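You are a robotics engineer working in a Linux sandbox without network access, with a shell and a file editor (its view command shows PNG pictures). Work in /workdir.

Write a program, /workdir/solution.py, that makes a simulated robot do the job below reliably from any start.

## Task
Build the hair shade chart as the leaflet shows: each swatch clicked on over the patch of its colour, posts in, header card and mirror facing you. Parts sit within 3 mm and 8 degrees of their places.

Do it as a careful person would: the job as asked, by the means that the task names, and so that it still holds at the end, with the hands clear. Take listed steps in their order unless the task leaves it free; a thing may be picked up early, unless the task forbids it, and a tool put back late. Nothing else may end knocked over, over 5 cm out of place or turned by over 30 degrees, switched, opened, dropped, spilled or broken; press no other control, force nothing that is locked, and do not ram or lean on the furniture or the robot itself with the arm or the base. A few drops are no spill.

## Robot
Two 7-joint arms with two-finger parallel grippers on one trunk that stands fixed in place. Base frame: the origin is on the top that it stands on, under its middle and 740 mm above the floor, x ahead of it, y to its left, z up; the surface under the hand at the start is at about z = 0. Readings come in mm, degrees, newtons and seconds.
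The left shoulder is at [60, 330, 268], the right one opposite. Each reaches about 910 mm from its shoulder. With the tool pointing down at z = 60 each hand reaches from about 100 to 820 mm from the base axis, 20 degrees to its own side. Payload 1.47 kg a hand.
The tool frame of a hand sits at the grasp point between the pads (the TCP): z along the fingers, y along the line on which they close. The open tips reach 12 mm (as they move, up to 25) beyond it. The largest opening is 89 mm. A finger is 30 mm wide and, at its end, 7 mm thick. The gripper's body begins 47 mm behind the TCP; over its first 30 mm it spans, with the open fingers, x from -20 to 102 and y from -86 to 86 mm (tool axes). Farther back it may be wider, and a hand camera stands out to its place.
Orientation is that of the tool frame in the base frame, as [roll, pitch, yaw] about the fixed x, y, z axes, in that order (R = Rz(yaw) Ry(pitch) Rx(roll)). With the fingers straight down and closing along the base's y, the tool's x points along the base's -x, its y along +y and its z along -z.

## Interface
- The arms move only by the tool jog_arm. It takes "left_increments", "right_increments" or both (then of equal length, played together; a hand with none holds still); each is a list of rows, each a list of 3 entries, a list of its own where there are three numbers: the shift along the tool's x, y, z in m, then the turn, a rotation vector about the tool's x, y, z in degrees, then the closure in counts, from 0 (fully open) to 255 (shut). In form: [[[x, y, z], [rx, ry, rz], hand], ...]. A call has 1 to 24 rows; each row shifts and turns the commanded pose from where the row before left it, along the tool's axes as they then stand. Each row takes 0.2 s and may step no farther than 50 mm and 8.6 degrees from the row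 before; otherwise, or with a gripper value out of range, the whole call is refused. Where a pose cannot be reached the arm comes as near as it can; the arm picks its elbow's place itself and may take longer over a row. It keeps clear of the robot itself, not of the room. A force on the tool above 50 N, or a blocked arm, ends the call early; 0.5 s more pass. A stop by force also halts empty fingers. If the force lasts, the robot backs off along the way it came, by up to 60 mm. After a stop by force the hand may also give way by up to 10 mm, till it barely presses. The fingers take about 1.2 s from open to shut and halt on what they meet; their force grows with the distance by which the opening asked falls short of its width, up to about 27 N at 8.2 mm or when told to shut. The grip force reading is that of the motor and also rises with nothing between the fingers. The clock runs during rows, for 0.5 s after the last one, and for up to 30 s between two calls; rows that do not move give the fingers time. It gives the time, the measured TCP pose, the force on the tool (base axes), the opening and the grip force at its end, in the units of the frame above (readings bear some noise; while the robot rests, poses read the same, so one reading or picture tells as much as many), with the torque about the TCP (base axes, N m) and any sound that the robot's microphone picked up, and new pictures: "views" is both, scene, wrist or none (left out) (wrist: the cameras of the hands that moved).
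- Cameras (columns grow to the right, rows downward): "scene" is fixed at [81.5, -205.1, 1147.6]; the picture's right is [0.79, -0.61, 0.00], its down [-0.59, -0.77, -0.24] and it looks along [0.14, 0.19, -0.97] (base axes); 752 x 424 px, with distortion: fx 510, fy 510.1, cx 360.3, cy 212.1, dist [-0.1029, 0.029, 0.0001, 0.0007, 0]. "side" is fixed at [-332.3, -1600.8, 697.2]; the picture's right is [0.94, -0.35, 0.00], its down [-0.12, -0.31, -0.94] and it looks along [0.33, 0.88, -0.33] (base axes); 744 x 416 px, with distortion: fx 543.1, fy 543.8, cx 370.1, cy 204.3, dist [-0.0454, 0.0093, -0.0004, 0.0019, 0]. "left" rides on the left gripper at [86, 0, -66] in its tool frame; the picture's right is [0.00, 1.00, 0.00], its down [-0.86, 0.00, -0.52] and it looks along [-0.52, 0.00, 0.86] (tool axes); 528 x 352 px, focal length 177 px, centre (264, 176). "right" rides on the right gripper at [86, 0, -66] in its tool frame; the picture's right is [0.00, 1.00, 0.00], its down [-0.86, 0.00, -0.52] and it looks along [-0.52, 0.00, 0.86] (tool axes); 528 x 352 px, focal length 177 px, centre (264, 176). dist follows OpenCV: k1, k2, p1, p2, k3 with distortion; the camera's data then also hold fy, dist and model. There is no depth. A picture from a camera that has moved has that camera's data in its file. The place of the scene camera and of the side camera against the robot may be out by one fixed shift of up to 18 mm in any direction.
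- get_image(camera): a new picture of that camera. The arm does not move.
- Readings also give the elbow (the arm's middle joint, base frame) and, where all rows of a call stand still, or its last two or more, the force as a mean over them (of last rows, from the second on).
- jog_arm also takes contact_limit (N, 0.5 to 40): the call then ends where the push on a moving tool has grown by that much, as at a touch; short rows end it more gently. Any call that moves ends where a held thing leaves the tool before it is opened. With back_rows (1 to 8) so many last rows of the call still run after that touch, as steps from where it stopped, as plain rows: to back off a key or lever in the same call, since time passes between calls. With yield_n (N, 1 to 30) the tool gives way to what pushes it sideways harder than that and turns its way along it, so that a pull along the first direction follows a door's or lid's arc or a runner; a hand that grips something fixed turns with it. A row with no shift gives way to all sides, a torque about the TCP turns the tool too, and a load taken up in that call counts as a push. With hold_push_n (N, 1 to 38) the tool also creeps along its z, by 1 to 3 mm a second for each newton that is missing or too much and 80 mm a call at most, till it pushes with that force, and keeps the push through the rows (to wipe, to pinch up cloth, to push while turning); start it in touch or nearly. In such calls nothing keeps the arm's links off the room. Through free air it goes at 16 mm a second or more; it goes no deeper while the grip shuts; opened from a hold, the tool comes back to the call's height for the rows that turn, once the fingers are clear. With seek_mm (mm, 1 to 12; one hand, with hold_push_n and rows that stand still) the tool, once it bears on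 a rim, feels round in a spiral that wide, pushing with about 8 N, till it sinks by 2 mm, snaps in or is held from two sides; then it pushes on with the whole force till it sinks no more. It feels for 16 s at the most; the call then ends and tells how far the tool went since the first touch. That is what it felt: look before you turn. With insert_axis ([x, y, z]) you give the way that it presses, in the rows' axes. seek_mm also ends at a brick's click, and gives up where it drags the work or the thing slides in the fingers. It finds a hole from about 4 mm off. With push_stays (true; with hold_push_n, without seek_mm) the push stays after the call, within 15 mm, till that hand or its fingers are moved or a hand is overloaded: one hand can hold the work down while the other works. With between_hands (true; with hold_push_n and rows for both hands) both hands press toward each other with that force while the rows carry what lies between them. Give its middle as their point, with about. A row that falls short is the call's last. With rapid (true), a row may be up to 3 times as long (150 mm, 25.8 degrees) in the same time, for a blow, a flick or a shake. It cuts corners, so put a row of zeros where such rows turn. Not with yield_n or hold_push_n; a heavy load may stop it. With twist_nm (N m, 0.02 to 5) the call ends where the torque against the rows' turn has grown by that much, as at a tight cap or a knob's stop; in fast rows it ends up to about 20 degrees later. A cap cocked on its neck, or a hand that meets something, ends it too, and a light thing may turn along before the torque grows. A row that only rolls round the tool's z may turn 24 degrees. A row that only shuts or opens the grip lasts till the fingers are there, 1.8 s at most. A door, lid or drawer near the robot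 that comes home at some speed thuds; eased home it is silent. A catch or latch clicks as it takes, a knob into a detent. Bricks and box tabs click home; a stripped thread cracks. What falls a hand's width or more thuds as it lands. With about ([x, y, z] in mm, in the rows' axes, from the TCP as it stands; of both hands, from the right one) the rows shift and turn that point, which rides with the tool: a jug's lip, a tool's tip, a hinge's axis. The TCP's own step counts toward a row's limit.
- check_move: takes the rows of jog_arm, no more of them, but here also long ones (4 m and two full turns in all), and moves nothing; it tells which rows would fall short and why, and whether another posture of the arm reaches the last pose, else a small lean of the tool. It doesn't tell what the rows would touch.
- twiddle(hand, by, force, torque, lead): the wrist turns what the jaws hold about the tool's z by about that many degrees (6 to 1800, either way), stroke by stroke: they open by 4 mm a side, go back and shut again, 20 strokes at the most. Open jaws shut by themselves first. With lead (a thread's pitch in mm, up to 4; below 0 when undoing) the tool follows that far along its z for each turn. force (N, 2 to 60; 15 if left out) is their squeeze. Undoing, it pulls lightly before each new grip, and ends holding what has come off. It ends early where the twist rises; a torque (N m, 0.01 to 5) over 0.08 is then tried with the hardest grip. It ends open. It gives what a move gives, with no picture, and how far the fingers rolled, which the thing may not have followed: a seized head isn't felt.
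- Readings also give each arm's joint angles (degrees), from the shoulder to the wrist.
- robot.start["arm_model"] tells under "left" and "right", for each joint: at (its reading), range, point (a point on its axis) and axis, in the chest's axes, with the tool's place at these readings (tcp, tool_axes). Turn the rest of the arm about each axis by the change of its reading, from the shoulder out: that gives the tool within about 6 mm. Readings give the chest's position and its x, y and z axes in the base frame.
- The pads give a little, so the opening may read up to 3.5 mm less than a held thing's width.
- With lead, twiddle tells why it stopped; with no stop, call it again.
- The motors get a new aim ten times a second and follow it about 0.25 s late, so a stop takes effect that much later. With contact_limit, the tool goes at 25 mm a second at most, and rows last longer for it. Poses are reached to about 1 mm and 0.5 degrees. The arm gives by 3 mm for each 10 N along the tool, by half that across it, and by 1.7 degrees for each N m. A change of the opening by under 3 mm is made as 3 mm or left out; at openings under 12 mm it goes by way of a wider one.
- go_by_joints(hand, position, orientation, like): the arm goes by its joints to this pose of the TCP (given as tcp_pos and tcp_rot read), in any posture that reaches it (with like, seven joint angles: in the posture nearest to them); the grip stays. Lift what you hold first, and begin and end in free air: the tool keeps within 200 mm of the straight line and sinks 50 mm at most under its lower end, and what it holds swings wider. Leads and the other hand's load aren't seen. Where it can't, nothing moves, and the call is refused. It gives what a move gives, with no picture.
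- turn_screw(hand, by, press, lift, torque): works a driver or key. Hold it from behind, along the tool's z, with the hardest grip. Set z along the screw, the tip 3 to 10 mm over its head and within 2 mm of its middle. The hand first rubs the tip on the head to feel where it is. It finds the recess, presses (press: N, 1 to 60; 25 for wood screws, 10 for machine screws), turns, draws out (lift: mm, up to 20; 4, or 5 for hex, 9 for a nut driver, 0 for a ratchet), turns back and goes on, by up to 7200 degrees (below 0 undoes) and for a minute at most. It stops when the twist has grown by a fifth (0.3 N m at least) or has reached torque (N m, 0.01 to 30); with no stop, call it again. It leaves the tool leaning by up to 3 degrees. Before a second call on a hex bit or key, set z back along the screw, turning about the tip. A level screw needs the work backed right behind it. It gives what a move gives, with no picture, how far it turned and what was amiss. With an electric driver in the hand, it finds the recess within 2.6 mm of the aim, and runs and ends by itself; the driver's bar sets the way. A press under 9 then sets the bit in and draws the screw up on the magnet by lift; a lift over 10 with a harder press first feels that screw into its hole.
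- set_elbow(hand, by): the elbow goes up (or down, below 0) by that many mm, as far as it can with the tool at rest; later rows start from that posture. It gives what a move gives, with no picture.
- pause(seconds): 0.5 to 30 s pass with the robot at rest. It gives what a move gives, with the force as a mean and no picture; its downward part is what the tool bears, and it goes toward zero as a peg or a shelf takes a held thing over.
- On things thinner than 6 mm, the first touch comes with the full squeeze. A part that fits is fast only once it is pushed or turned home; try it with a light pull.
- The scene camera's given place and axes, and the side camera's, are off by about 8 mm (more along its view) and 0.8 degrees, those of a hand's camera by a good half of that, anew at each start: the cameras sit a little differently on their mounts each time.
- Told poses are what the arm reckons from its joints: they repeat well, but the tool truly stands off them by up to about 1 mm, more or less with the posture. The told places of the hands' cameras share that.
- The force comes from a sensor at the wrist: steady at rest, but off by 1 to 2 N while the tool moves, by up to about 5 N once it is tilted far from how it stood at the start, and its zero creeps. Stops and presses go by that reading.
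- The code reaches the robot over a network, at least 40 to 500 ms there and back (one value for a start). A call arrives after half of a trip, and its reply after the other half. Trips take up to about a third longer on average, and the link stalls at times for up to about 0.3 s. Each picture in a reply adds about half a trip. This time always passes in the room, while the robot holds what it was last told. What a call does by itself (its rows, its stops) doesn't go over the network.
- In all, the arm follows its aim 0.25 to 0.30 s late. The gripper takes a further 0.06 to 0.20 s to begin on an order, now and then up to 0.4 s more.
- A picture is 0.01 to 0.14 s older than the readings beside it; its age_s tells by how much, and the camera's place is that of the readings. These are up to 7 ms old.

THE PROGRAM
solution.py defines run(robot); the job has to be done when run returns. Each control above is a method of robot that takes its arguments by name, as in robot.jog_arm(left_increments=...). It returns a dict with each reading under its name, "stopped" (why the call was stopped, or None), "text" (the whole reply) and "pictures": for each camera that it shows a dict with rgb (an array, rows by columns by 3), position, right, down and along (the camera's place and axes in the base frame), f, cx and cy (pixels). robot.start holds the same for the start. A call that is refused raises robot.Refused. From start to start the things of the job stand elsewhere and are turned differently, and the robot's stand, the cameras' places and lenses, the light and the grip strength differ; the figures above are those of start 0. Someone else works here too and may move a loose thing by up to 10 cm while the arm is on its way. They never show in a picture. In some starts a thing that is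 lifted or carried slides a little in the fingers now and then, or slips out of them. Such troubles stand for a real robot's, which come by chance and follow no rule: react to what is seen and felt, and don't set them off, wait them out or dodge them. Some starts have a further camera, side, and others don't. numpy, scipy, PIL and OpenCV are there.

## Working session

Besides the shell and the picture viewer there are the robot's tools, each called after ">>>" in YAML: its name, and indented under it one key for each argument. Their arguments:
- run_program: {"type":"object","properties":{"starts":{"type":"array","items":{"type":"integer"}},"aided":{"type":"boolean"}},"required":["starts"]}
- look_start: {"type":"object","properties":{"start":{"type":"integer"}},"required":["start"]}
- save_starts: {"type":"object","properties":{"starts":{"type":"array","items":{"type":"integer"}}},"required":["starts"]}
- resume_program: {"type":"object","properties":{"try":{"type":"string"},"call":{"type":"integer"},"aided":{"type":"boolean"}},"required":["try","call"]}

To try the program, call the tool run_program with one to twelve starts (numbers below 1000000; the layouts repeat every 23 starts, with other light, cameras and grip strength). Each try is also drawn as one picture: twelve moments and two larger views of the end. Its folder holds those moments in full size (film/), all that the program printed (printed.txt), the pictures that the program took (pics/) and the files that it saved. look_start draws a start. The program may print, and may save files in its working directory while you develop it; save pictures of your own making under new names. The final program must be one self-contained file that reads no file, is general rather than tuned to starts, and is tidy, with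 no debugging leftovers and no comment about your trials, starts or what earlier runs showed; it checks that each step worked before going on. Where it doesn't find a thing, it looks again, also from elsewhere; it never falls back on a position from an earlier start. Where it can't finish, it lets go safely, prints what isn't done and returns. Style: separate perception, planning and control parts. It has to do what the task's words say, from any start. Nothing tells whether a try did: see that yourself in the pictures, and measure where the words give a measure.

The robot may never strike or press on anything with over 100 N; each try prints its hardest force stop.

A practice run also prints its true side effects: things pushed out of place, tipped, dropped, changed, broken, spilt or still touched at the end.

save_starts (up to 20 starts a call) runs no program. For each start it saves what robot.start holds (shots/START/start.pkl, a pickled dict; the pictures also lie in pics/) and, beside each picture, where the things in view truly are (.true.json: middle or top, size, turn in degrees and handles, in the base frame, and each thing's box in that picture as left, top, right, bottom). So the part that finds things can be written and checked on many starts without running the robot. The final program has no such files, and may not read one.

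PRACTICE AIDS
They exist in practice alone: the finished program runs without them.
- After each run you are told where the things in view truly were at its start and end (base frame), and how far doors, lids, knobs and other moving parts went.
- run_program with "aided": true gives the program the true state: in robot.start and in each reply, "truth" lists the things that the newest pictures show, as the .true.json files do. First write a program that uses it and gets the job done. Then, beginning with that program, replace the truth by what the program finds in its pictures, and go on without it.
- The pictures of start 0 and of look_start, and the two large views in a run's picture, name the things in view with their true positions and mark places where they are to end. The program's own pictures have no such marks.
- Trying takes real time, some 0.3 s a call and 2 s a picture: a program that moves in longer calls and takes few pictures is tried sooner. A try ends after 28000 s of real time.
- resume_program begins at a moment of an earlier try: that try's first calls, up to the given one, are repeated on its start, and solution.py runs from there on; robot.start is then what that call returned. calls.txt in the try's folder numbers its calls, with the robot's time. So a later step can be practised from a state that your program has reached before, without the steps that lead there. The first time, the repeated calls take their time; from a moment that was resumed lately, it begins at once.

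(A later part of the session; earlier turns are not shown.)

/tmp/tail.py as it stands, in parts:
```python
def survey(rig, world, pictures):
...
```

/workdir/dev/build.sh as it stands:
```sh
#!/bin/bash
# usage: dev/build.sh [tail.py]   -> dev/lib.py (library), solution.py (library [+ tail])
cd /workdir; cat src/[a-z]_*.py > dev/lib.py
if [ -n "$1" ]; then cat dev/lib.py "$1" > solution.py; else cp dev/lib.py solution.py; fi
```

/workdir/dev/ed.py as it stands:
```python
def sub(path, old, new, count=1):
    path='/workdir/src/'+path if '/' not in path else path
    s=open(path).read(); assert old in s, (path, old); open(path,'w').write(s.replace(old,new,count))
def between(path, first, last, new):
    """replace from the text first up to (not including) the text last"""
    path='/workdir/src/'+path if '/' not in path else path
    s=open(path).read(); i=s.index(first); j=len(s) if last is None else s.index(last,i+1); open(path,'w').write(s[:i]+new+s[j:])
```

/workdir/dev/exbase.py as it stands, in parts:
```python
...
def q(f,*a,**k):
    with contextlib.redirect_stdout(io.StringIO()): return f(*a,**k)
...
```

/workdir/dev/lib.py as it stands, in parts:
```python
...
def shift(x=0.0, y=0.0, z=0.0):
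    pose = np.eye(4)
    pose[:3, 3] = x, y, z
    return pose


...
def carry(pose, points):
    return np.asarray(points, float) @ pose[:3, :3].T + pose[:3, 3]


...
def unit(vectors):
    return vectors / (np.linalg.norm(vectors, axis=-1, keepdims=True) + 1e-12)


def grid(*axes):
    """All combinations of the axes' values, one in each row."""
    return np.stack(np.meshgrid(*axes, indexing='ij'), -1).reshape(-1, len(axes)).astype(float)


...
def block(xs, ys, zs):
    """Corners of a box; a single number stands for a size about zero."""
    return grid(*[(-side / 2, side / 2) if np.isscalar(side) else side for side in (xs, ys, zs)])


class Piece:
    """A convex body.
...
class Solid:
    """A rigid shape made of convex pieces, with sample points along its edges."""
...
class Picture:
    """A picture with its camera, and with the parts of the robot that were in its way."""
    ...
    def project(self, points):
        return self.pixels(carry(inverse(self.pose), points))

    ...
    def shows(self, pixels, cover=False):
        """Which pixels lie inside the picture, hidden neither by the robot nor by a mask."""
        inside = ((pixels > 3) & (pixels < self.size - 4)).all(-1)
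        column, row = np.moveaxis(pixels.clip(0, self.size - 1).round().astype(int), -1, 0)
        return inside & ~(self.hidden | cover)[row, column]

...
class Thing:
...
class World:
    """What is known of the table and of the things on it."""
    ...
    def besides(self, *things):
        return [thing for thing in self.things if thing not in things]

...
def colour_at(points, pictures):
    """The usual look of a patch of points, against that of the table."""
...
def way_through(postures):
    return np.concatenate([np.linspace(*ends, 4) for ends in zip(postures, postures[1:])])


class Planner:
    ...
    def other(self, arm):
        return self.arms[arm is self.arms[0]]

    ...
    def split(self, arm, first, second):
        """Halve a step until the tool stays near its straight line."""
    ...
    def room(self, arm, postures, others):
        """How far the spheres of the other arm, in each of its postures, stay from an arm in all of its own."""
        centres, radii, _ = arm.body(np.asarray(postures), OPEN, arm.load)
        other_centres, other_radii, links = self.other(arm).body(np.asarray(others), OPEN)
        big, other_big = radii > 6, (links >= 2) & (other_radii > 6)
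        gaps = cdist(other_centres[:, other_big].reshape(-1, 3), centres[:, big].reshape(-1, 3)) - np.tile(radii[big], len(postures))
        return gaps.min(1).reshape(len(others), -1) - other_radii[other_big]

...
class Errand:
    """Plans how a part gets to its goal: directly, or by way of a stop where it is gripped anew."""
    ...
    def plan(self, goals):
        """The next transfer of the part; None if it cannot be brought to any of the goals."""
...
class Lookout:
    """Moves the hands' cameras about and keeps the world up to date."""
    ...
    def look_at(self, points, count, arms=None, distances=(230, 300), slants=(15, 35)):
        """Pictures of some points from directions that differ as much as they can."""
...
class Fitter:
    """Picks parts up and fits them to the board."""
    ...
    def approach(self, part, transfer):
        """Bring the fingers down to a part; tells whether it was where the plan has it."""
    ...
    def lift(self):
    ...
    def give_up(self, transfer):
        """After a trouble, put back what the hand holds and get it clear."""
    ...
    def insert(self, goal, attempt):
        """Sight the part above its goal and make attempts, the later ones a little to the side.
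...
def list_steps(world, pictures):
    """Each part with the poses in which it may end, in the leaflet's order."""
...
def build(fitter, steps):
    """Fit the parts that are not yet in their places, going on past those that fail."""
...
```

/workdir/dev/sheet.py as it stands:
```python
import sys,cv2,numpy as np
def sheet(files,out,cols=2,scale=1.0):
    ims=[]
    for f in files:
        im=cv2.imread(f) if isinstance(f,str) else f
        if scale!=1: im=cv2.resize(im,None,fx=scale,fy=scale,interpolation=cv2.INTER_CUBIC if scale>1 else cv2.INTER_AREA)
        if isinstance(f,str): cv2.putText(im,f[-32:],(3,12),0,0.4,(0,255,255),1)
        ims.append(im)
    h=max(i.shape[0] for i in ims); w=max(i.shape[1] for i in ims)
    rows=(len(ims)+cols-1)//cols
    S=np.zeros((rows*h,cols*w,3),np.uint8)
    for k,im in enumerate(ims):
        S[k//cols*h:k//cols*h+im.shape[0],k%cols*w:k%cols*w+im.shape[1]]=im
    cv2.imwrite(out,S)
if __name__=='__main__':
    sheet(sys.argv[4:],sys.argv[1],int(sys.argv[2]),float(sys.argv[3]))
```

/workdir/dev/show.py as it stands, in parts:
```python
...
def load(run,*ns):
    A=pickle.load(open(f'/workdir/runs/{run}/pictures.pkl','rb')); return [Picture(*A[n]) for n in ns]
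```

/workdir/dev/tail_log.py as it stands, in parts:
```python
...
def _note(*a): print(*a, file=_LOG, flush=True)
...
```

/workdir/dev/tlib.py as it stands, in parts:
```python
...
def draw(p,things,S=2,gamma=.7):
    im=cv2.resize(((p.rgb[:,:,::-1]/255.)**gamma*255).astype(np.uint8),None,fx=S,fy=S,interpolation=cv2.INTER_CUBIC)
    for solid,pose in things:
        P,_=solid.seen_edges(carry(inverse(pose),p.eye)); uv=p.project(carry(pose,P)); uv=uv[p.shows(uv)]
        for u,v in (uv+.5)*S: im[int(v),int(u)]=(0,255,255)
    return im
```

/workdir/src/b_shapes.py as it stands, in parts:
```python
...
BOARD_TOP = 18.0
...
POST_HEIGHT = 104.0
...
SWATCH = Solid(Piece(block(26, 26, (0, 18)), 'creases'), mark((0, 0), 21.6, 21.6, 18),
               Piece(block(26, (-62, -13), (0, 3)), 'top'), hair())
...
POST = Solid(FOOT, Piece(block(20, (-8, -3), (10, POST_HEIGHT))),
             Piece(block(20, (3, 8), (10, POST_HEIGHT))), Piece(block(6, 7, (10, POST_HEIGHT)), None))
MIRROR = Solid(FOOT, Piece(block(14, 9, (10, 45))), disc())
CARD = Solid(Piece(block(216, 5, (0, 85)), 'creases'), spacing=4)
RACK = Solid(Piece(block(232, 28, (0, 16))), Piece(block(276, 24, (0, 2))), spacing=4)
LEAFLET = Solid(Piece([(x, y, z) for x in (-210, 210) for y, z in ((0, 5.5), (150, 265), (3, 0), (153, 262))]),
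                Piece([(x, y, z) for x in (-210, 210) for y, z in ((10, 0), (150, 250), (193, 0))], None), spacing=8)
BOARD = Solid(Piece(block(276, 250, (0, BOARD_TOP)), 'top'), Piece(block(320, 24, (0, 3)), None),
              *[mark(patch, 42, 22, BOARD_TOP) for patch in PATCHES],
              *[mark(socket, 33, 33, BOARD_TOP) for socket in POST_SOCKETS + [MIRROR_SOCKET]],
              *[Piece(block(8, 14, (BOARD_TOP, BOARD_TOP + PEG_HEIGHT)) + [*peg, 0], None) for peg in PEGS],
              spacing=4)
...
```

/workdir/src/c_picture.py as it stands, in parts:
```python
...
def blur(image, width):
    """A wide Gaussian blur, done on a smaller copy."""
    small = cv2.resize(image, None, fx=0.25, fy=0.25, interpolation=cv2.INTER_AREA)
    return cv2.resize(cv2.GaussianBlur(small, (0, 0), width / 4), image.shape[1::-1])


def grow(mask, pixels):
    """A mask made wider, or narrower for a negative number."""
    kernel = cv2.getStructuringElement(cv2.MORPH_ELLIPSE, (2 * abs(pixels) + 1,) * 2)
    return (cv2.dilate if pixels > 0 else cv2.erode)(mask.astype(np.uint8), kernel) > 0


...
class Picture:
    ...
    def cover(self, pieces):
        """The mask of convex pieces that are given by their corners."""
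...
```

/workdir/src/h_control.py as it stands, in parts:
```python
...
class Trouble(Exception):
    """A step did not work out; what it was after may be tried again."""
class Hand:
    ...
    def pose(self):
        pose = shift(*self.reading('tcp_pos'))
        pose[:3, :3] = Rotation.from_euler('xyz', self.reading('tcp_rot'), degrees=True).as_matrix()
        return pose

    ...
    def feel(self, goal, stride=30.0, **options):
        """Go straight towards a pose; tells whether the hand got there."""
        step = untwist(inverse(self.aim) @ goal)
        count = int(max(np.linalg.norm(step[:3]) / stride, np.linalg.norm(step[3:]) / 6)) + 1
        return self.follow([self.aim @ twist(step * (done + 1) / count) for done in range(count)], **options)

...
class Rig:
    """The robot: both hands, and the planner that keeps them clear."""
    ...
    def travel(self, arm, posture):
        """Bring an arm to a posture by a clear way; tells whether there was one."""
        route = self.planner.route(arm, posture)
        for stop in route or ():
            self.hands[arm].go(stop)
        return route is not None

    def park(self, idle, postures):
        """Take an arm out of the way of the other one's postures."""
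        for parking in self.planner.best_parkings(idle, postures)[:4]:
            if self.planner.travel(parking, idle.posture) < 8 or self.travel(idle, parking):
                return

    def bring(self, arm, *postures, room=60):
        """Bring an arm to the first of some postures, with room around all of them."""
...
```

```bash
cd /workdir && cat > /tmp/e.py <<'EOF'
import sys; sys.path.insert(0,'/workdir/dev')
from ed import *
between('h_control.py','    def bring(self, arm, *postures, room=60):',None,'''    def bring(self, arm, *postures, room=60):
        """Bring an arm to the first of some postures, with room around all of them."""
        idle = self.planner.other(arm)
        rooms = self.planner.room(arm, [arm.posture], [idle.posture]).min(), room + 5
        if any(self.planner.room(arm, way, [idle.posture]).min() < needed
               for way, needed in ((postures, room), (way_through([arm.posture, postures[0]]), min(rooms) - 5))):
            if rooms[0] < 90:
                self.park(arm, [idle.posture])
            self.park(idle, postures)
        if not self.travel(arm, postures[0]):
            self.park(arm, [idle.posture])
            self.park(idle, postures)
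            if not self.travel(arm, postures[0]):
                raise Trouble(f'there is no clear way for the {arm.side} arm')
''')
EOF
python /tmp/e.py && cat > dev/tail_drop.py <<'EOF'


# ---- dev: drop parts on purpose and keep pictures of them
def _run(robot):
    world = World(); rig = Rig(robot, world); lookout = Lookout(rig, world); fitter = Fitter(rig, world, lookout)
    pictures = lookout.survey(); steps = list_steps(world, pictures)
    for part, _ in steps:
        if part.solid in (POST, MIRROR):
            part.colour = colour_at(carry(part.pose, grid((-2, 0, 2), [0], (20, 28, 36))), pictures)
    chance = np.random.default_rng(int(abs(robot.start['left_tcp_pos'][0]) * 10)); cases = []
    names = {SWATCH: 'SWATCH', POST: 'POST', MIRROR: 'MIRROR', CARD: 'CARD', BOARD: 'BOARD', RACK: 'RACK', LEAFLET: 'LEAFLET'}
    order = chance.permutation(8)
    build(fitter, [steps[i] for i in sorted(order[:4])])
    for part, goals in [steps[i] for i in (*order[4:], 8, 9, 11)]:
        try:
            transfer = Errand(rig.planner, part).plan(goals)
            if not (transfer and transfer.grip.width and any(transfer.goal is g for g in goals) and fitter.approach(part, transfer)): continue
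            fitter.lift(); hand = fitter.hand
            rig.bring(transfer.arm, *transfer.place.postures[::-2])
            way = unit(chance.normal(size=2)); spot = chance.normal(size=2) * 35
            if part.solid is not SWATCH and chance.random() < 0.6: spot = (transfer.goal[:2, 3] - world.board.pose[:2, 3]) * 0.5
            hand.feel(shift(*(spot - 50 * way), chance.choice((0, 0, 30, 80))) @ hand.aim)
            hand.closure = int(np.interp(transfer.grip.release + 10, hand.WIDTHS, hand.COUNTS))
            before = hand.aim; hand.feel(shift(*100 * way) @ hand.aim, stride=chance.choice((20, 35, 49)))
            part.pose = shift(*50 * way) @ before @ fitter.held; hand.arm.load = fitter.hand = None
            hand.feel(shift(z=80) @ hand.aim); world.floor = POST_HEIGHT
            first = len(_PICS)
            lookout.look_at(part.pose[:3, 3] * [1, 1, 0] + grid((-70, 0, 70), (-70, 0, 70), [10]), 3, distances=(280, 350))
            world.floor = 0
            pack = lambda t: (t.name, names.get(t.solid) or t.solid.corners, t.pose, t.colour, t.fitted)
            cases.append(dict(lost=pack(part), things=[pack(t) for t in world.things], pictures=list(range(first, len(_PICS))), outline=world.outline,
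                              truth=list(_TRUTH), parts=[pack(t) for t, _ in steps], goals=goals))
            pickle.dump(cases, open('cases.pkl', 'wb'))
        except Trouble as e:
            _note('dev trouble', e)
            fitter.give_up(transfer)
EOF
cat dev/tail_log.py dev/tail_drop.py > /tmp/tail.py && dev/build.sh /tmp/tail.py && timeout 1500 python dev/t_moves.py 2 12 15 20 2>&1 | cut -c1-400
```

```text
2 55 
  gold:TROUBLE-pick there is no clear way for the right arm at [ 30. -15.   0. 105.   0.  90.   0.] goal [143. -29.   0. 161. -13.  86. -15.] [  -4. -213.  141.] other [ 10. -15.   0. 105.   0.  90.   0.] clear [ 47.  43.  41.  40.  42.  -8. -53.  17.  28.] alone [27.54]
 gold>:DRAGr22 
  gold:TROUBLE-pick there is no clear way for the left arm at [ 10. -15.   0. 105.   0.  90.   0.] goal [ 93.   6.   0. 124.  -0.  50. -58.] [  31. -142.  147.] other [135. -21.   0. 155. -19.  82. -21.] clear [151. 150. 150. 150. 150. 150.  72.  29. -45.] alone [38.91]
 gold:l8 
  purple:TROUBLE-pick there is no clear way for the right arm at [135. -21.   0. 155. -19.  82. -21.] goal [75. 41.  0. 72.  0. 67. 11.] [234. 300. 147.] other [ 90. -40.   0.  90.   0. 100.   0.] clear [ 27. -27. -63. -66.   1. -17. -63. -26.  32.] alone [32.01]
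 159s
12 79 black>:l3 black:l8 brown>:l12 brown:r3 silver>:DRAGl21 silver:l7 42s
15 59 silver>:DRAGl5 silver:l2 13s
20 68 purple>:DRAGl7 purple:l13 pink>:DRAGl10 pink:l6 31s
```

>>> run_program:
  starts: [0,5,7,9,14,18,21,22]
  aided: true

```text
start 0: the program ran to its end; ended at 513 s after 260 calls; force stops 0; side effects: none; picture: runs/023_start0/film.png
truly, at the start (base frame, mm): grooved post middle [225.0, -215.0, 52.0], turned -11.0 degrees; grooved post middle [461.0, -350.0, 52.0], turned -124.0 degrees; header card middle [465.0, 310.0, 47.0], turned -90.0 degrees; small mirror middle [589.0, -289.0, 47.0], turned 21.0 degrees; black hair swatch middle [472.0, -456.0, 9.0], turned -130.0 degrees; brown hair swatch middle [329.0, 352.0, 9.0], turned -166.0 degrees; gold hair swatch middle [441.0, -236.0, 9.0], turned 128.0 degrees; silver hair swatch middle [88.0, 68.0, 9.0], turned -16.0 degrees; purple hair swatch middle [266.0, -268.0, 9.0], turned 89.0 degrees; red hair swatch middle [70.0, 209.0, 9.0], turned 39.0 degrees; orange hair swatch middle [377.0, 209.0, 9.0], turned -136.0 degrees; pink hair swatch middle [300.0, -369.0, 9.0], turned 99.0 degrees; leaflet middle [652.0, 20.0, 133.0], turned -93.0 degrees; sealed tint gloves carton middle [680.0, -550.0, 45.0], turned -82.0 degrees
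truly, at the end (base frame, mm): grooved post middle [449.0, 78.0, 70.0], turned -90.0 degrees; grooved post middle [581.0, -199.0, 12.0], turned 85.0 degrees; header card middle [465.0, 310.0, 47.0], turned -90.0 degrees; small mirror middle [384.0, -277.0, 15.0], turned -88.0 degrees; black hair swatch middle [416.0, 180.0, 13.0], turned 43.0 degrees; brown hair swatch middle [415.0, 34.0, 31.0], turned -99.0 degrees; gold hair swatch middle [260.0, 10.0, 33.0], turned 174.0 degrees; silver hair swatch middle [375.0, -38.0, 31.0], turned 7.0 degrees; purple hair swatch middle [258.0, 90.0, 27.0], turned -90.0 degrees; red hair swatch middle [258.0, 36.0, 27.0], turned -89.0 degrees; orange hair swatch middle [259.0, -18.0, 27.0], turned -90.0 degrees; pink hair swatch middle [259.0, -72.0, 27.0], turned -90.0 degrees; leaflet middle [652.0, 20.0, 133.0], turned -93.0 degrees

start 5: the program ran to its end; ended at 530 s after 236 calls; force stops 0; side effects: none; picture: runs/023_start5/film.png
truly, at the start (base frame, mm): grooved post middle [222.0, 14.0, 52.0], turned -79.0 degrees; grooved post middle [341.0, -201.0, 52.0], turned -49.0 degrees; header card middle [689.0, 315.0, 47.0], turned -135.0 degrees; small mirror middle [168.0, -206.0, 47.0], turned 87.0 degrees; black hair swatch middle [-62.0, 119.0, 9.0], turned 108.0 degrees; brown hair swatch middle [438.0, 369.0, 9.0], turned -135.0 degrees; gold hair swatch middle [105.0, 207.0, 9.0], turned 21.0 degrees; silver hair swatch middle [588.0, 536.0, 9.0], turned -77.0 degrees; purple hair swatch middle [120.0, -7.0, 9.0], turned 124.0 degrees; red hair swatch middle [603.0, 338.0, 9.0], turned -74.0 degrees; orange hair swatch middle [234.0, 474.0, 9.0], turned 95.0 degrees; pink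 hair swatch middle [68.0, -137.0, 9.0], turned -134.0 degrees; leaflet middle [536.0, -33.0, 133.0], turned -132.0 degrees
truly, at the end (base frame, mm): grooved post middle [730.0, 227.0, 12.0], turned 107.0 degrees; grooved post middle [336.0, -29.0, 12.0], turned 52.0 degrees; header card middle [685.0, 319.0, 46.0], turned -135.0 degrees; small mirror middle [311.0, 28.0, 24.0], turned -74.0 degrees; black hair swatch middle [453.0, 240.0, 27.0], turned -135.0 degrees; brown hair swatch middle [361.0, 159.0, 31.0], turned 38.0 degrees; gold hair swatch middle [397.0, 178.0, 27.0], turned -129.0 degrees; silver hair swatch middle [338.0, 125.0, 27.0], turned -135.0 degrees; purple hair swatch middle [419.0, 236.0, 33.0], turned 114.0 degrees; red hair swatch middle [350.0, 267.0, 27.0], turned -135.0 degrees; orange hair swatch middle [234.0, 474.0, 9.0], turned 95.0 degrees; pink hair swatch middle [273.0, 191.0, 27.0], turned -135.0 degrees; leaflet middle [536.0, -33.0, 133.0], turned -132.0 degrees

start 7: the program ran to its end; ended at 531 s after 288 calls; force stops 0; side effects: none; picture: runs/023_start7/film.png
truly, at the start (base frame, mm): grooved post middle [263.0, -445.0, 52.0], turned 97.0 degrees; grooved post middle [428.0, -325.0, 52.0], turned 96.0 degrees; header card middle [415.0, 310.0, 47.0], turned -90.0 degrees; small mirror middle [259.0, -348.0, 47.0], turned -160.0 degrees; black hair swatch middle [338.0, -501.0, 9.0], turned -116.0 degrees; brown hair swatch middle [510.0, 238.0, 9.0], turned -104.0 degrees; gold hair swatch middle [518.0, -507.0, 9.0], turned -122.0 degrees; silver hair swatch middle [225.0, 195.0, 9.0], turned -169.0 degrees; purple hair swatch middle [228.0, -235.0, 9.0], turned -92.0 degrees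; red hair swatch middle [14.0, 132.0, 9.0], turned 107.0 degrees; orange hair swatch middle [96.0, -80.0, 9.0], turned -51.0 degrees; pink hair swatch middle [603.0, -337.0, 9.0], turned 100.0 degrees; leaflet middle [545.0, -46.0, 133.0], turned -103.0 degrees; sealed tint gloves carton middle [630.0, -550.0, 45.0], turned -82.0 degrees
truly, at the end (base frame, mm): grooved post middle [338.0, -241.0, 13.0], turned 134.0 degrees; grooved post middle [450.0, 179.0, 52.0], turned -134.0 degrees; header card middle [408.0, 310.0, 46.0], turned -90.0 degrees; small mirror middle [309.0, -112.0, 33.0], turned -102.0 degrees; black hair swatch middle [360.0, 86.0, 25.0], turned -69.0 degrees; brown hair swatch middle [377.0, 50.0, 27.0], turned -66.0 degrees; gold hair swatch middle [301.0, -18.0, 27.0], turned -89.0 degrees; silver hair swatch middle [301.0, -72.0, 27.0], turned -89.0 degrees; purple hair swatch middle [208.0, 90.0, 27.0], turned -90.0 degrees; red hair swatch middle [134.0, -11.0, 6.0], turned 170.0 degrees; orange hair swatch middle [209.0, -18.0, 27.0], turned -90.0 degrees; pink hair swatch middle [199.0, -64.0, 27.0], turned -66.0 degrees; leaflet middle [545.0, -46.0, 133.0], turned -103.0 degrees

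start 9: the program ran to its end; ended at 592 s after 282 calls; force stops 0; side effects: none; picture: runs/023_start9/film.png
truly, at the start (base frame, mm): grooved post middle [217.0, -306.0, 52.0], turned -143.0 degrees; grooved post middle [480.0, -218.0, 52.0], turned -173.0 degrees; header card middle [415.0, 460.0, 47.0], turned -90.0 degrees; small mirror middle [380.0, -314.0, 47.0], turned -38.0 degrees; black hair swatch middle [116.0, 109.0, 9.0], turned 169.0 degrees; brown hair swatch middle [294.0, 405.0, 9.0], turned -29.0 degrees; gold hair swatch middle [270.0, -77.0, 9.0], turned -66.0 degrees; silver hair swatch middle [182.0, 488.0, 9.0], turned -153.0 degrees; purple hair swatch middle [333.0, -151.0, 9.0], turned 97.0 degrees; red hair swatch middle [202.0, 319.0, 9.0], turned -142.0 degrees; orange hair swatch middle [331.0, 574.0, 9.0], turned 155.0 degrees; pink hair swatch middle [121.0, -154.0, 9.0], turned 6.0 degrees; leaflet middle [582.0, 37.0, 133.0], turned -97.0 degrees; sealed tint gloves carton middle [630.0, -400.0, 45.0], turned -82.0 degrees
truly, at the end (base frame, mm): grooved post middle [318.0, -33.0, 12.0], turned 87.0 degrees; grooved post middle [413.0, 301.0, 52.0], turned 91.0 degrees; header card middle [415.0, 462.0, 47.0], turned -90.0 degrees; small mirror middle [390.0, -32.0, 15.0], turned 42.0 degrees; black hair swatch middle [263.0, 212.0, 27.0], turned -92.0 degrees; brown hair swatch middle [280.0, 161.0, 37.0], turned -129.0 degrees; gold hair swatch middle [300.0, 132.0, 27.0], turned -90.0 degrees; silver hair swatch middle [299.0, 45.0, 27.0], turned -86.0 degrees; purple hair swatch middle [208.0, 240.0, 27.0], turned -90.0 degrees; red hair swatch middle [208.0, 186.0, 27.0], turned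 -90.0 degrees; orange hair swatch middle [146.0, 155.0, 9.0], turned -176.0 degrees; pink hair swatch middle [208.0, 78.0, 27.0], turned -90.0 degrees; leaflet middle [582.0, 37.0, 133.0], turned -97.0 degrees

start 14: the program ran to its end; ended at 427 s after 228 calls; force stops 0; side effects: none; picture: runs/023_start14/film.png
truly, at the start (base frame, mm): grooved post middle [479.0, -119.0, 52.0], turned -180.0 degrees; grooved post middle [438.0, -173.0, 52.0], turned 16.0 degrees; header card middle [465.0, 410.0, 47.0], turned -90.0 degrees; small mirror middle [390.0, -345.0, 47.0], turned 117.0 degrees; black hair swatch middle [328.0, -123.0, 9.0], turned -60.0 degrees; brown hair swatch middle [120.0, 150.0, 9.0], turned 9.0 degrees; gold hair swatch middle [348.0, -444.0, 9.0], turned 27.0 degrees; silver hair swatch middle [283.0, 492.0, 9.0], turned -82.0 degrees; purple hair swatch middle [145.0, -84.0, 9.0], turned -7.0 degrees; red hair swatch middle [154.0, 248.0, 9.0], turned -136.0 degrees; orange hair swatch middle [311.0, 415.0, 9.0], turned -29.0 degrees; pink hair swatch middle [377.0, -246.0, 9.0], turned -77.0 degrees; leaflet middle [641.0, 26.0, 133.0], turned -83.0 degrees; sealed tint gloves carton middle [680.0, -450.0, 45.0], turned -82.0 degrees
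truly, at the end (base frame, mm): grooved post middle [479.0, -119.0, 52.0], turned -180.0 degrees; grooved post middle [388.0, -122.0, 27.0], turned -80.0 degrees; header card middle [465.0, 410.0, 47.0], turned -90.0 degrees; small mirror middle [285.0, -22.0, 33.0], turned -73.0 degrees; black hair swatch middle [351.0, 190.0, 27.0], turned -90.0 degrees; brown hair swatch middle [350.0, 136.0, 27.0], turned -90.0 degrees; gold hair swatch middle [350.0, 82.0, 27.0], turned -90.0 degrees; silver hair swatch middle [351.0, 28.0, 27.0], turned -91.0 degrees; purple hair swatch middle [242.0, 165.0, 29.0], turned -51.0 degrees; red hair swatch middle [190.0, 112.0, 22.0], turned -85.0 degrees; orange hair swatch middle [252.0, 115.0, 27.0], turned -108.0 degrees; pink hair swatch middle [321.0, -107.0, 13.0], turned -172.0 degrees; leaflet middle [641.0, 26.0, 133.0], turned -83.0 degrees

start 18: the program ran to its end; ended at 550 s after 269 calls; force stops 0; side effects: none; picture: runs/023_start18/film.png
truly, at the start (base frame, mm): grooved post middle [496.0, -107.0, 52.0], turned -108.0 degrees; grooved post middle [250.0, -235.0, 52.0], turned 179.0 degrees; header card middle [465.0, 410.0, 47.0], turned -90.0 degrees; small mirror middle [176.0, -365.0, 47.0], turned 83.0 degrees; black hair swatch middle [158.0, -24.0, 9.0], turned 31.0 degrees; brown hair swatch middle [541.0, 395.0, 9.0], turned -139.0 degrees; gold hair swatch middle [317.0, -151.0, 9.0], turned -64.0 degrees; silver hair swatch middle [233.0, 300.0, 9.0], turned 176.0 degrees; purple hair swatch middle [473.0, -224.0, 9.0], turned -116.0 degrees; red hair swatch middle [548.0, 534.0, 9.0], turned 78.0 degrees; orange hair swatch middle [362.0, 495.0, 9.0], turned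 145.0 degrees; pink hair swatch middle [401.0, -311.0, 9.0], turned 75.0 degrees; leaflet middle [651.0, -30.0, 133.0], turned -93.0 degrees; sealed tint gloves carton middle [680.0, -450.0, 45.0], turned -82.0 degrees
truly, at the end (base frame, mm): grooved post middle [522.0, 186.0, 12.0], turned 103.0 degrees; grooved post middle [250.0, -235.0, 52.0], turned 179.0 degrees; header card middle [465.0, 410.0, 47.0], turned -90.0 degrees; small mirror middle [374.0, -53.0, 24.0], turned -20.0 degrees; black hair swatch middle [422.0, 290.0, 9.0], turned -149.0 degrees; brown hair swatch middle [350.0, 136.0, 27.0], turned -90.0 degrees; gold hair swatch middle [350.0, 82.0, 27.0], turned -90.0 degrees; silver hair swatch middle [350.0, 28.0, 27.0], turned -89.0 degrees; purple hair swatch middle [208.0, 312.0, 9.0], turned -75.0 degrees; red hair swatch middle [258.0, 136.0, 27.0], turned -90.0 degrees; orange hair swatch middle [105.0, 40.0, 13.0], turned -139.0 degrees; pink hair swatch middle [375.0, -278.0, 6.0], turned -152.0 degrees; leaflet middle [651.0, -30.0, 133.0], turned -93.0 degrees

start 21: the program ran to its end; ended at 457 s after 252 calls; force stops 0; side effects: none; picture: runs/023_start21/film.png
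truly, at the start (base frame, mm): grooved post middle [200.0, -148.0, 52.0], turned 117.0 degrees; grooved post middle [550.0, -313.0, 52.0], turned -77.0 degrees; header card middle [465.0, 410.0, 47.0], turned -90.0 degrees; small mirror middle [474.0, -121.0, 47.0], turned 7.0 degrees; black hair swatch middle [305.0, -343.0, 9.0], turned -46.0 degrees; brown hair swatch middle [356.0, 279.0, 9.0], turned -125.0 degrees; gold hair swatch middle [273.0, -114.0, 9.0], turned 171.0 degrees; silver hair swatch middle [372.0, 471.0, 9.0], turned 68.0 degrees; purple hair swatch middle [356.0, -124.0, 9.0], turned 167.0 degrees; red hair swatch middle [105.0, 210.0, 9.0], turned 6.0 degrees; orange hair swatch middle [325.0, 361.0, 9.0], turned -65.0 degrees; pink hair swatch middle [193.0, -259.0, 9.0], turned 54.0 degrees; leaflet middle [668.0, 75.0, 133.0], turned -90.0 degrees; sealed tint gloves carton middle [680.0, -450.0, 45.0], turned -82.0 degrees
truly, at the end (base frame, mm): grooved post middle [387.0, 291.0, 12.0], turned 18.0 degrees; grooved post middle [454.0, 47.0, 30.0], turned 134.0 degrees; header card middle [465.0, 410.0, 47.0], turned -90.0 degrees; small mirror middle [346.0, -123.0, 10.0], turned 57.0 degrees; black hair swatch middle [343.0, 258.0, 12.0], turned -90.0 degrees; brown hair swatch middle [350.0, 136.0, 27.0], turned -90.0 degrees; gold hair swatch middle [350.0, 82.0, 27.0], turned -90.0 degrees; silver hair swatch middle [371.0, -18.0, 27.0], turned -131.0 degrees; purple hair swatch middle [258.0, 190.0, 27.0], turned -90.0 degrees; red hair swatch middle [304.0, 177.0, 31.0], turned -167.0 degrees; orange hair swatch middle [258.0, 82.0, 27.0], turned -90.0 degrees; pink hair swatch middle [332.0, 26.0, 27.0], turned 131.0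 degrees; leaflet middle [668.0, 75.0, 133.0], turned -90.0 degrees

start 22: the program ran to its end; ended at 668 s after 343 calls; force stops 0; side effects: none; picture: runs/023_start22/film.png
truly, at the start (base frame, mm): grooved post middle [290.0, -192.0, 52.0], turned 18.0 degrees; grooved post middle [411.0, -159.0, 52.0], turned 143.0 degrees; header card middle [415.0, 460.0, 47.0], turned -90.0 degrees; small mirror middle [401.0, -320.0, 47.0], turned -38.0 degrees; black hair swatch middle [115.0, -58.0, 9.0], turned 15.0 degrees; brown hair swatch middle [235.0, 581.0, 9.0], turned 168.0 degrees; gold hair swatch middle [423.0, -78.0, 9.0], turned 161.0 degrees; silver hair swatch middle [229.0, 345.0, 9.0], turned 113.0 degrees; purple hair swatch middle [241.0, -89.0, 9.0], turned -10.0 degrees; red hair swatch middle [334.0, 346.0, 9.0], turned 80.0 degrees; orange hair swatch middle [559.0, 369.0, 9.0], turned 73.0 degrees; pink hair swatch middle [117.0, -187.0, 9.0], turned 67.0 degrees; leaflet middle [591.0, 32.0, 133.0], turned -94.0 degrees; sealed tint gloves carton middle [630.0, -400.0, 45.0], turned -82.0 degrees
truly, at the end (base frame, mm): grooved post middle [457.0, 2.0, 13.0], turned 93.0 degrees; grooved post middle [359.0, 346.0, 13.0], turned -95.0 degrees; header card middle [415.0, 460.0, 47.0], turned -90.0 degrees; small mirror middle [150.0, -22.0, 10.0], turned -125.0 degrees; black hair swatch middle [261.0, 232.0, 24.0], turned 171.0 degrees; brown hair swatch middle [300.0, 186.0, 27.0], turned -90.0 degrees; gold hair swatch middle [307.0, 68.0, 24.0], turned 46.0 degrees; silver hair swatch middle [275.0, 16.0, 27.0], turned -90.0 degrees; purple hair swatch middle [208.0, 240.0, 27.0], turned -90.0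 degrees; red hair swatch middle [252.0, 154.0, 27.0], turned -94.0 degrees; orange hair swatch middle [530.0, 296.0, 9.0], turned 56.0 degrees; pink hair swatch middle [208.0, 78.0, 27.0], turned -91.0 degrees; leaflet middle [591.0, 32.0, 133.0], turned -94.0 degrees
Trouble: the swatch for patch 3 is lost.
```

```bash
cd /workdir && cat > dev/cases.py <<'EOF'
from tlib import *
import lib
def unpack(t):
    name,solid,pose,colour,fitted=t
    return Thing(name,getattr(lib,solid) if isinstance(solid,str) else Solid(Piece(solid,None)),pose,colour,fitted)
NAMES='black brown gold silver purple red orange pink'.split()
def cases(pattern='023_*'):
    for d in sorted(glob.glob(f'/workdir/runs/{pattern}')):
        A=pickle.load(open(d+'/pictures.pkl','rb'))
        for i,c in enumerate(pickle.load(open(d+'/cases.pkl','rb'))):
            w=World(); w.things=[unpack(t) for t in c['things']]; w.board=w.things[0]; w.outline=c['outline']; w.floor=0
            w.table_sides=ConvexHull(w.outline).equations; w.walls=ConvexHull(np.r_[w.outline,[(-450,-560),(-450,560)]]).equations
            lost=unpack(c['lost']); key=NAMES[int(lost.name[-1])-1] if lost.solid is SWATCH else lost.name
            T=sorted([t for t in c['truth'] if key in t['name']],key=lambda t:(t['centre'][2]>45)*200+np.linalg.norm(np.array(t['centre'][:2])-lost.pose[:2,3]))
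            yield dict(id=d.split('start')[1]+'.'+str(i),world=w,lost=lost,key=key,true=T[0] if T else None,args=[A[n] for n in c['pictures']],parts=[unpack(t) for t in c['parts']],goals=c['goals'],survey=A[:16])
def crop(p,things,centre,half=55,S=3,out=200):
    u,v=(p.project(np.array([centre]))[0]+.5)*S; r=int(70*p.lens[0,0]/np.linalg.norm(p.eye-centre)*S)
    return cv2.resize(cv2.getRectSubPix(draw(p,things,S),(2*r,2*r),(float(u),float(v))),(out,out),interpolation=cv2.INTER_AREA)
def grid_image(ims,cols,path):
    ims=ims+[ims[0]*0]*(-len(ims)%cols)
    cv2.imwrite(path,np.vstack([np.hstack(ims[i:i+cols]) for i in range(0,len(ims),cols)]))
EOF
cat > /tmp/v.py <<'EOF'
import sys; sys.path.insert(0,'/workdir/dev')
from cases import *
ims=[]
for c in cases():
    t=c['true']; P=[Picture(*a) for a in c['args']]
    if t is None: print(c['id'],c['key'],'not seen',len(P)); continue
    ctr=np.array(t['centre'],float); print(c['id'],c['key'],ctr,round(np.linalg.norm(ctr[:2]-c['lost'].pose[:2,3])),{k:v for k,v in t.items() if k not in('name','centre','box')} if len(ims)<2 else '',end=' | ')
    p=min(P,key=lambda p:np.linalg.norm(p.eye-ctr)+1000*(not p.shows(p.project(ctr[None]))[0]))
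    im=crop(p,[],ctr,out=170); cv2.putText(im,c['id']+' '+c['key'],(2,12),0,.45,(0,0,255),1); ims.append(im)
grid_image(ims,9,'v/drops.png')
EOF
python /tmp/v.py
```

```text
0.0 gold [260.  10.  33.] 62 {'size': [26.0, 75.0, 18.0], 'yaw': 174.0, 'tilt': 90, 'foot_top_z': [18.0, 47.0]} | 0.1 brown [415.  34.  31.] 23 {'size': [26.0, 75.0, 18.0], 'yaw': -99.0, 'tilt': 7, 'foot_top_z': [18.0, 44.0]} | 0.2 silver [375. -38.  31.] 23  | 0.3 black [416. 180.  13.] 30  | 0.4 post [449.  78.  70.] 25  | 0.5 post [ 581. -199.   12.] 122  | 0.6 mirror [ 384. -277.   15.] 131  | 14.0 orange [252. 115.  27.] 46  | 14.1 pink [ 322. -107.   13.] 69  | 14.2 red [190. 112.  22.] 58  | 14.3 purple [242. 165.  29.] 45  | 14.4 post [ 388. -122.   27.] 108  | 14.5 mirror [285. -22.  33.] 24  | 18.0 black [422. 290.   9.] 53  | 18.1 orange [105.  40.  13.] 132  | 18.2 purple [208. 312.   9.] 79  | 18.3 post [522. 186.  12.] 104  | 18.4 mirror [374. -53.  24.] 82  | 21.0 black [362. 254.  13.] 13  | 21.1 red [304. 177.  31.] 60  | 21.2 silver [371. -18.  27.] 30  | 21.3 pink [332.  26.  27.] 41  | 21.4 post [387. 291.  12.] 115  | 21.5 post [454.  47.  30.] 97  | 21.6 mirror [ 346. -123.   10.] 65  | 22.0 black [261. 232.  24.] 48  | 22.1 silver [275.  16.  27.] 52  | 22.2 red [252. 154.  27.] 26  | 22.3 post [359. 346.  13.] 139  | 22.4 post [457.   2.  13.] 35  | 22.5 mirror [150. -22.  10.] 97  | 5.0 purple [419. 236.  33.] 41  | 5.1 brown [361. 159.  31.] 60  | 5.2 gold [397. 178.  27.] 49  | 5.3 post [730. 227.  12.] 137  | 5.4 post [331. -25.  12.] 56  | 5.5 mirror [311.  28.  24.] 105  | 7.0 black [359.  86.  25.] 13  | 7.1 red [134. -11.   6.] 96  | 7.2 brown [377.  50.  27.] 42  | 7.3 pink [199. -64.  27.] 41  | 7.4 post [450. 179.  52.] 24  | 7.5 post [ 338. -241.   13.] 81  | 7.6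 mirror [ 309. -112.   33.] 92  | 9.0 orange [140. 157.  15.] 43  | 9.1 black [263. 212.  27.] 34  | 9.2 brown [280. 161.  37.] 51  | 9.3 silver [299.  45.  27.] 43  | 9.4 post [413. 301.  52.] 55  | 9.5 post [323. -34.  12.] 114  | 9.6 mirror [390. -32.  15.] 83  | 
```

View /workdir/v/drops.png

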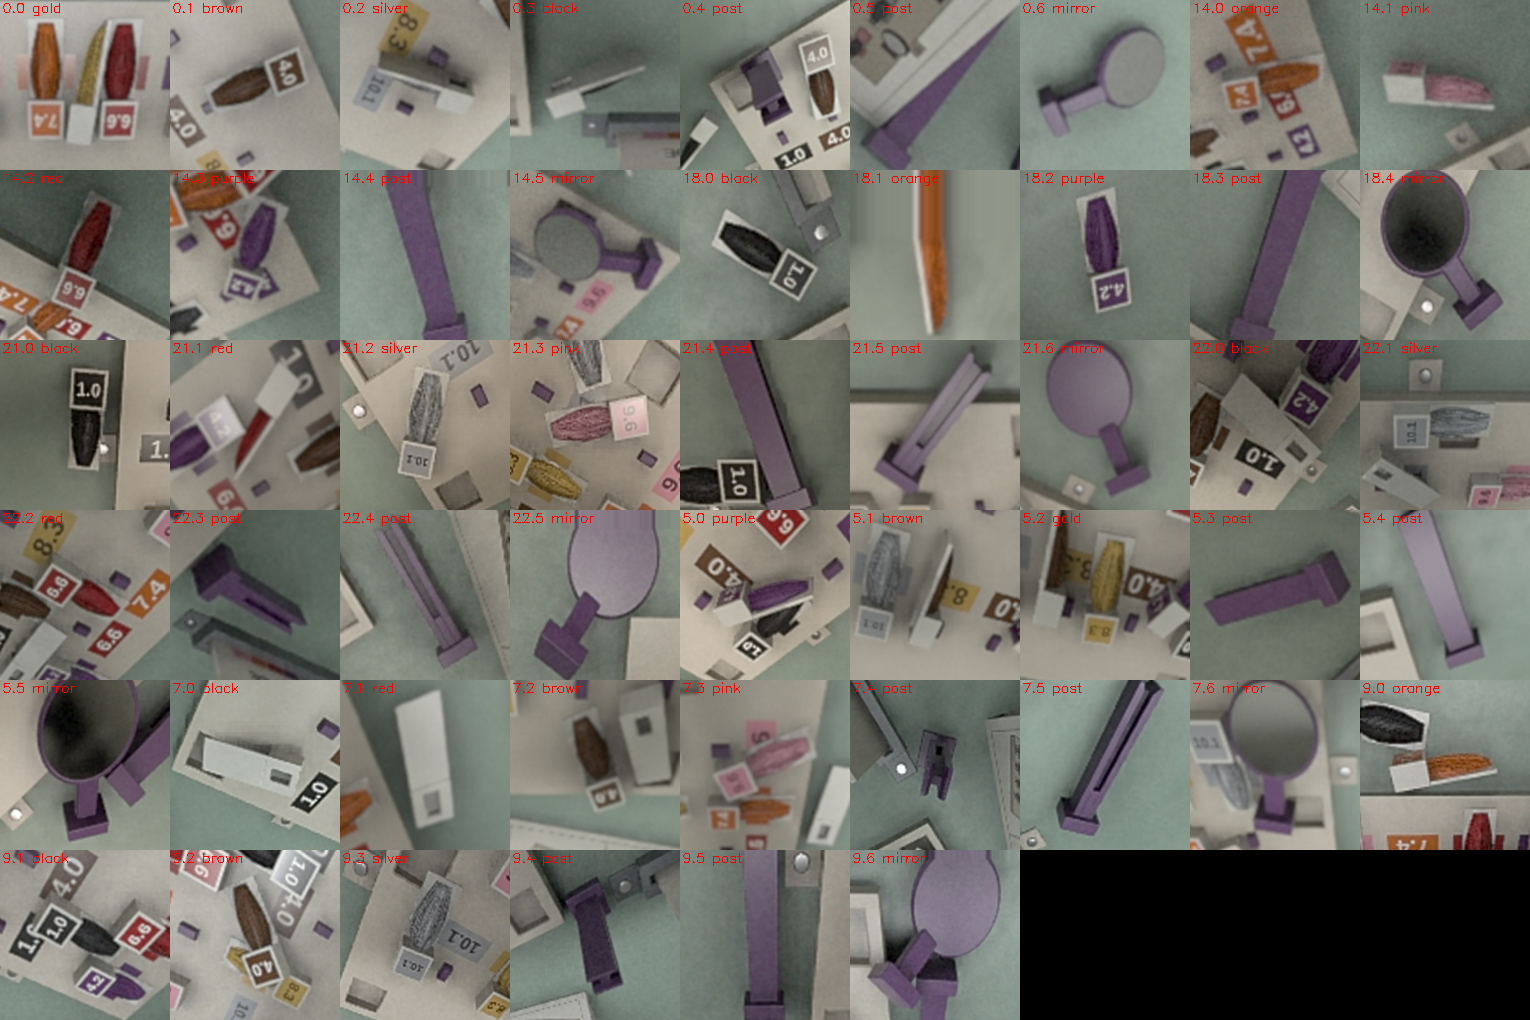

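```bash
cd /workdir
cat > /tmp/v.py <<'EOF'
import sys; sys.path.insert(0,'/workdir/dev')
from cases import *
SLAB=Solid(BOARD.pieces[0])
def on_board(p,w):
    b=w.board.pose
    top=p.cover([carry(b,block(272,246,(BOARD_TOP,)))])
    marks=p.cover([carry(b,q.corners) for q in BOARD.pieces[2:]]+[carry(t.pose,q.corners) for t in w.besides(w.board) for q in t.solid.pieces])
    region=grow(top,-1)&~grow(marks,2)&~p.hidden
    usual=np.median(p.look[region],0); bare=region&(np.abs(p.look-usual)<[.3,.05,.05]).all(-1)
    for _ in range(3):
        weight=bare.astype(np.float32)
        off=p.look-(blur(p.look*weight[...,None],12)+.05*usual)/(blur(weight,12)[...,None]+.05)
        off=cv2.GaussianBlur(off.astype(np.float32),(0,0),1)
        d=np.linalg.norm(off/[.12,.025,.025],axis=-1); bare=region&grow(d<1,-1)
    return region,off,d
ims=[]
for c in cases():
    if c['id'] not in ('0.2','22.0','7.0','5.1','21.1','21.2','22.1','9.3'): continue
    P=[Picture(*a) for a in c['args']]; ctr=np.array(c['true']['centre'],float)
    for p in P[:2]:
        region,off,d=on_board(p,c['world'])
        u,v=p.project(ctr[None])[0]
        def cut(im): return cv2.resize(cv2.getRectSubPix(im,(95,95),(float(u),float(v))),(190,190),interpolation=cv2.INTER_CUBIC)
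        a=cut(((p.rgb[:,:,::-1]/255.)**.7*255).astype(np.uint8)); cv2.putText(a,c['id'],(2,12),0,.45,(0,0,255),1)
        o=(128+off[...,::-1]*[1500,1500,300]).clip(0,255).astype(np.uint8); o[~region]=0
        f=np.dstack([((d-.8).clip(0,1)*255).astype(np.uint8)]*3); f[~region]=(90,0,0)
        ims+=[a,cut(np.ascontiguousarray(o)),cut(f)]
grid_image(ims,6,'v/drops.png')
EOF
python /tmp/v.py
```

```text
(no output)
```

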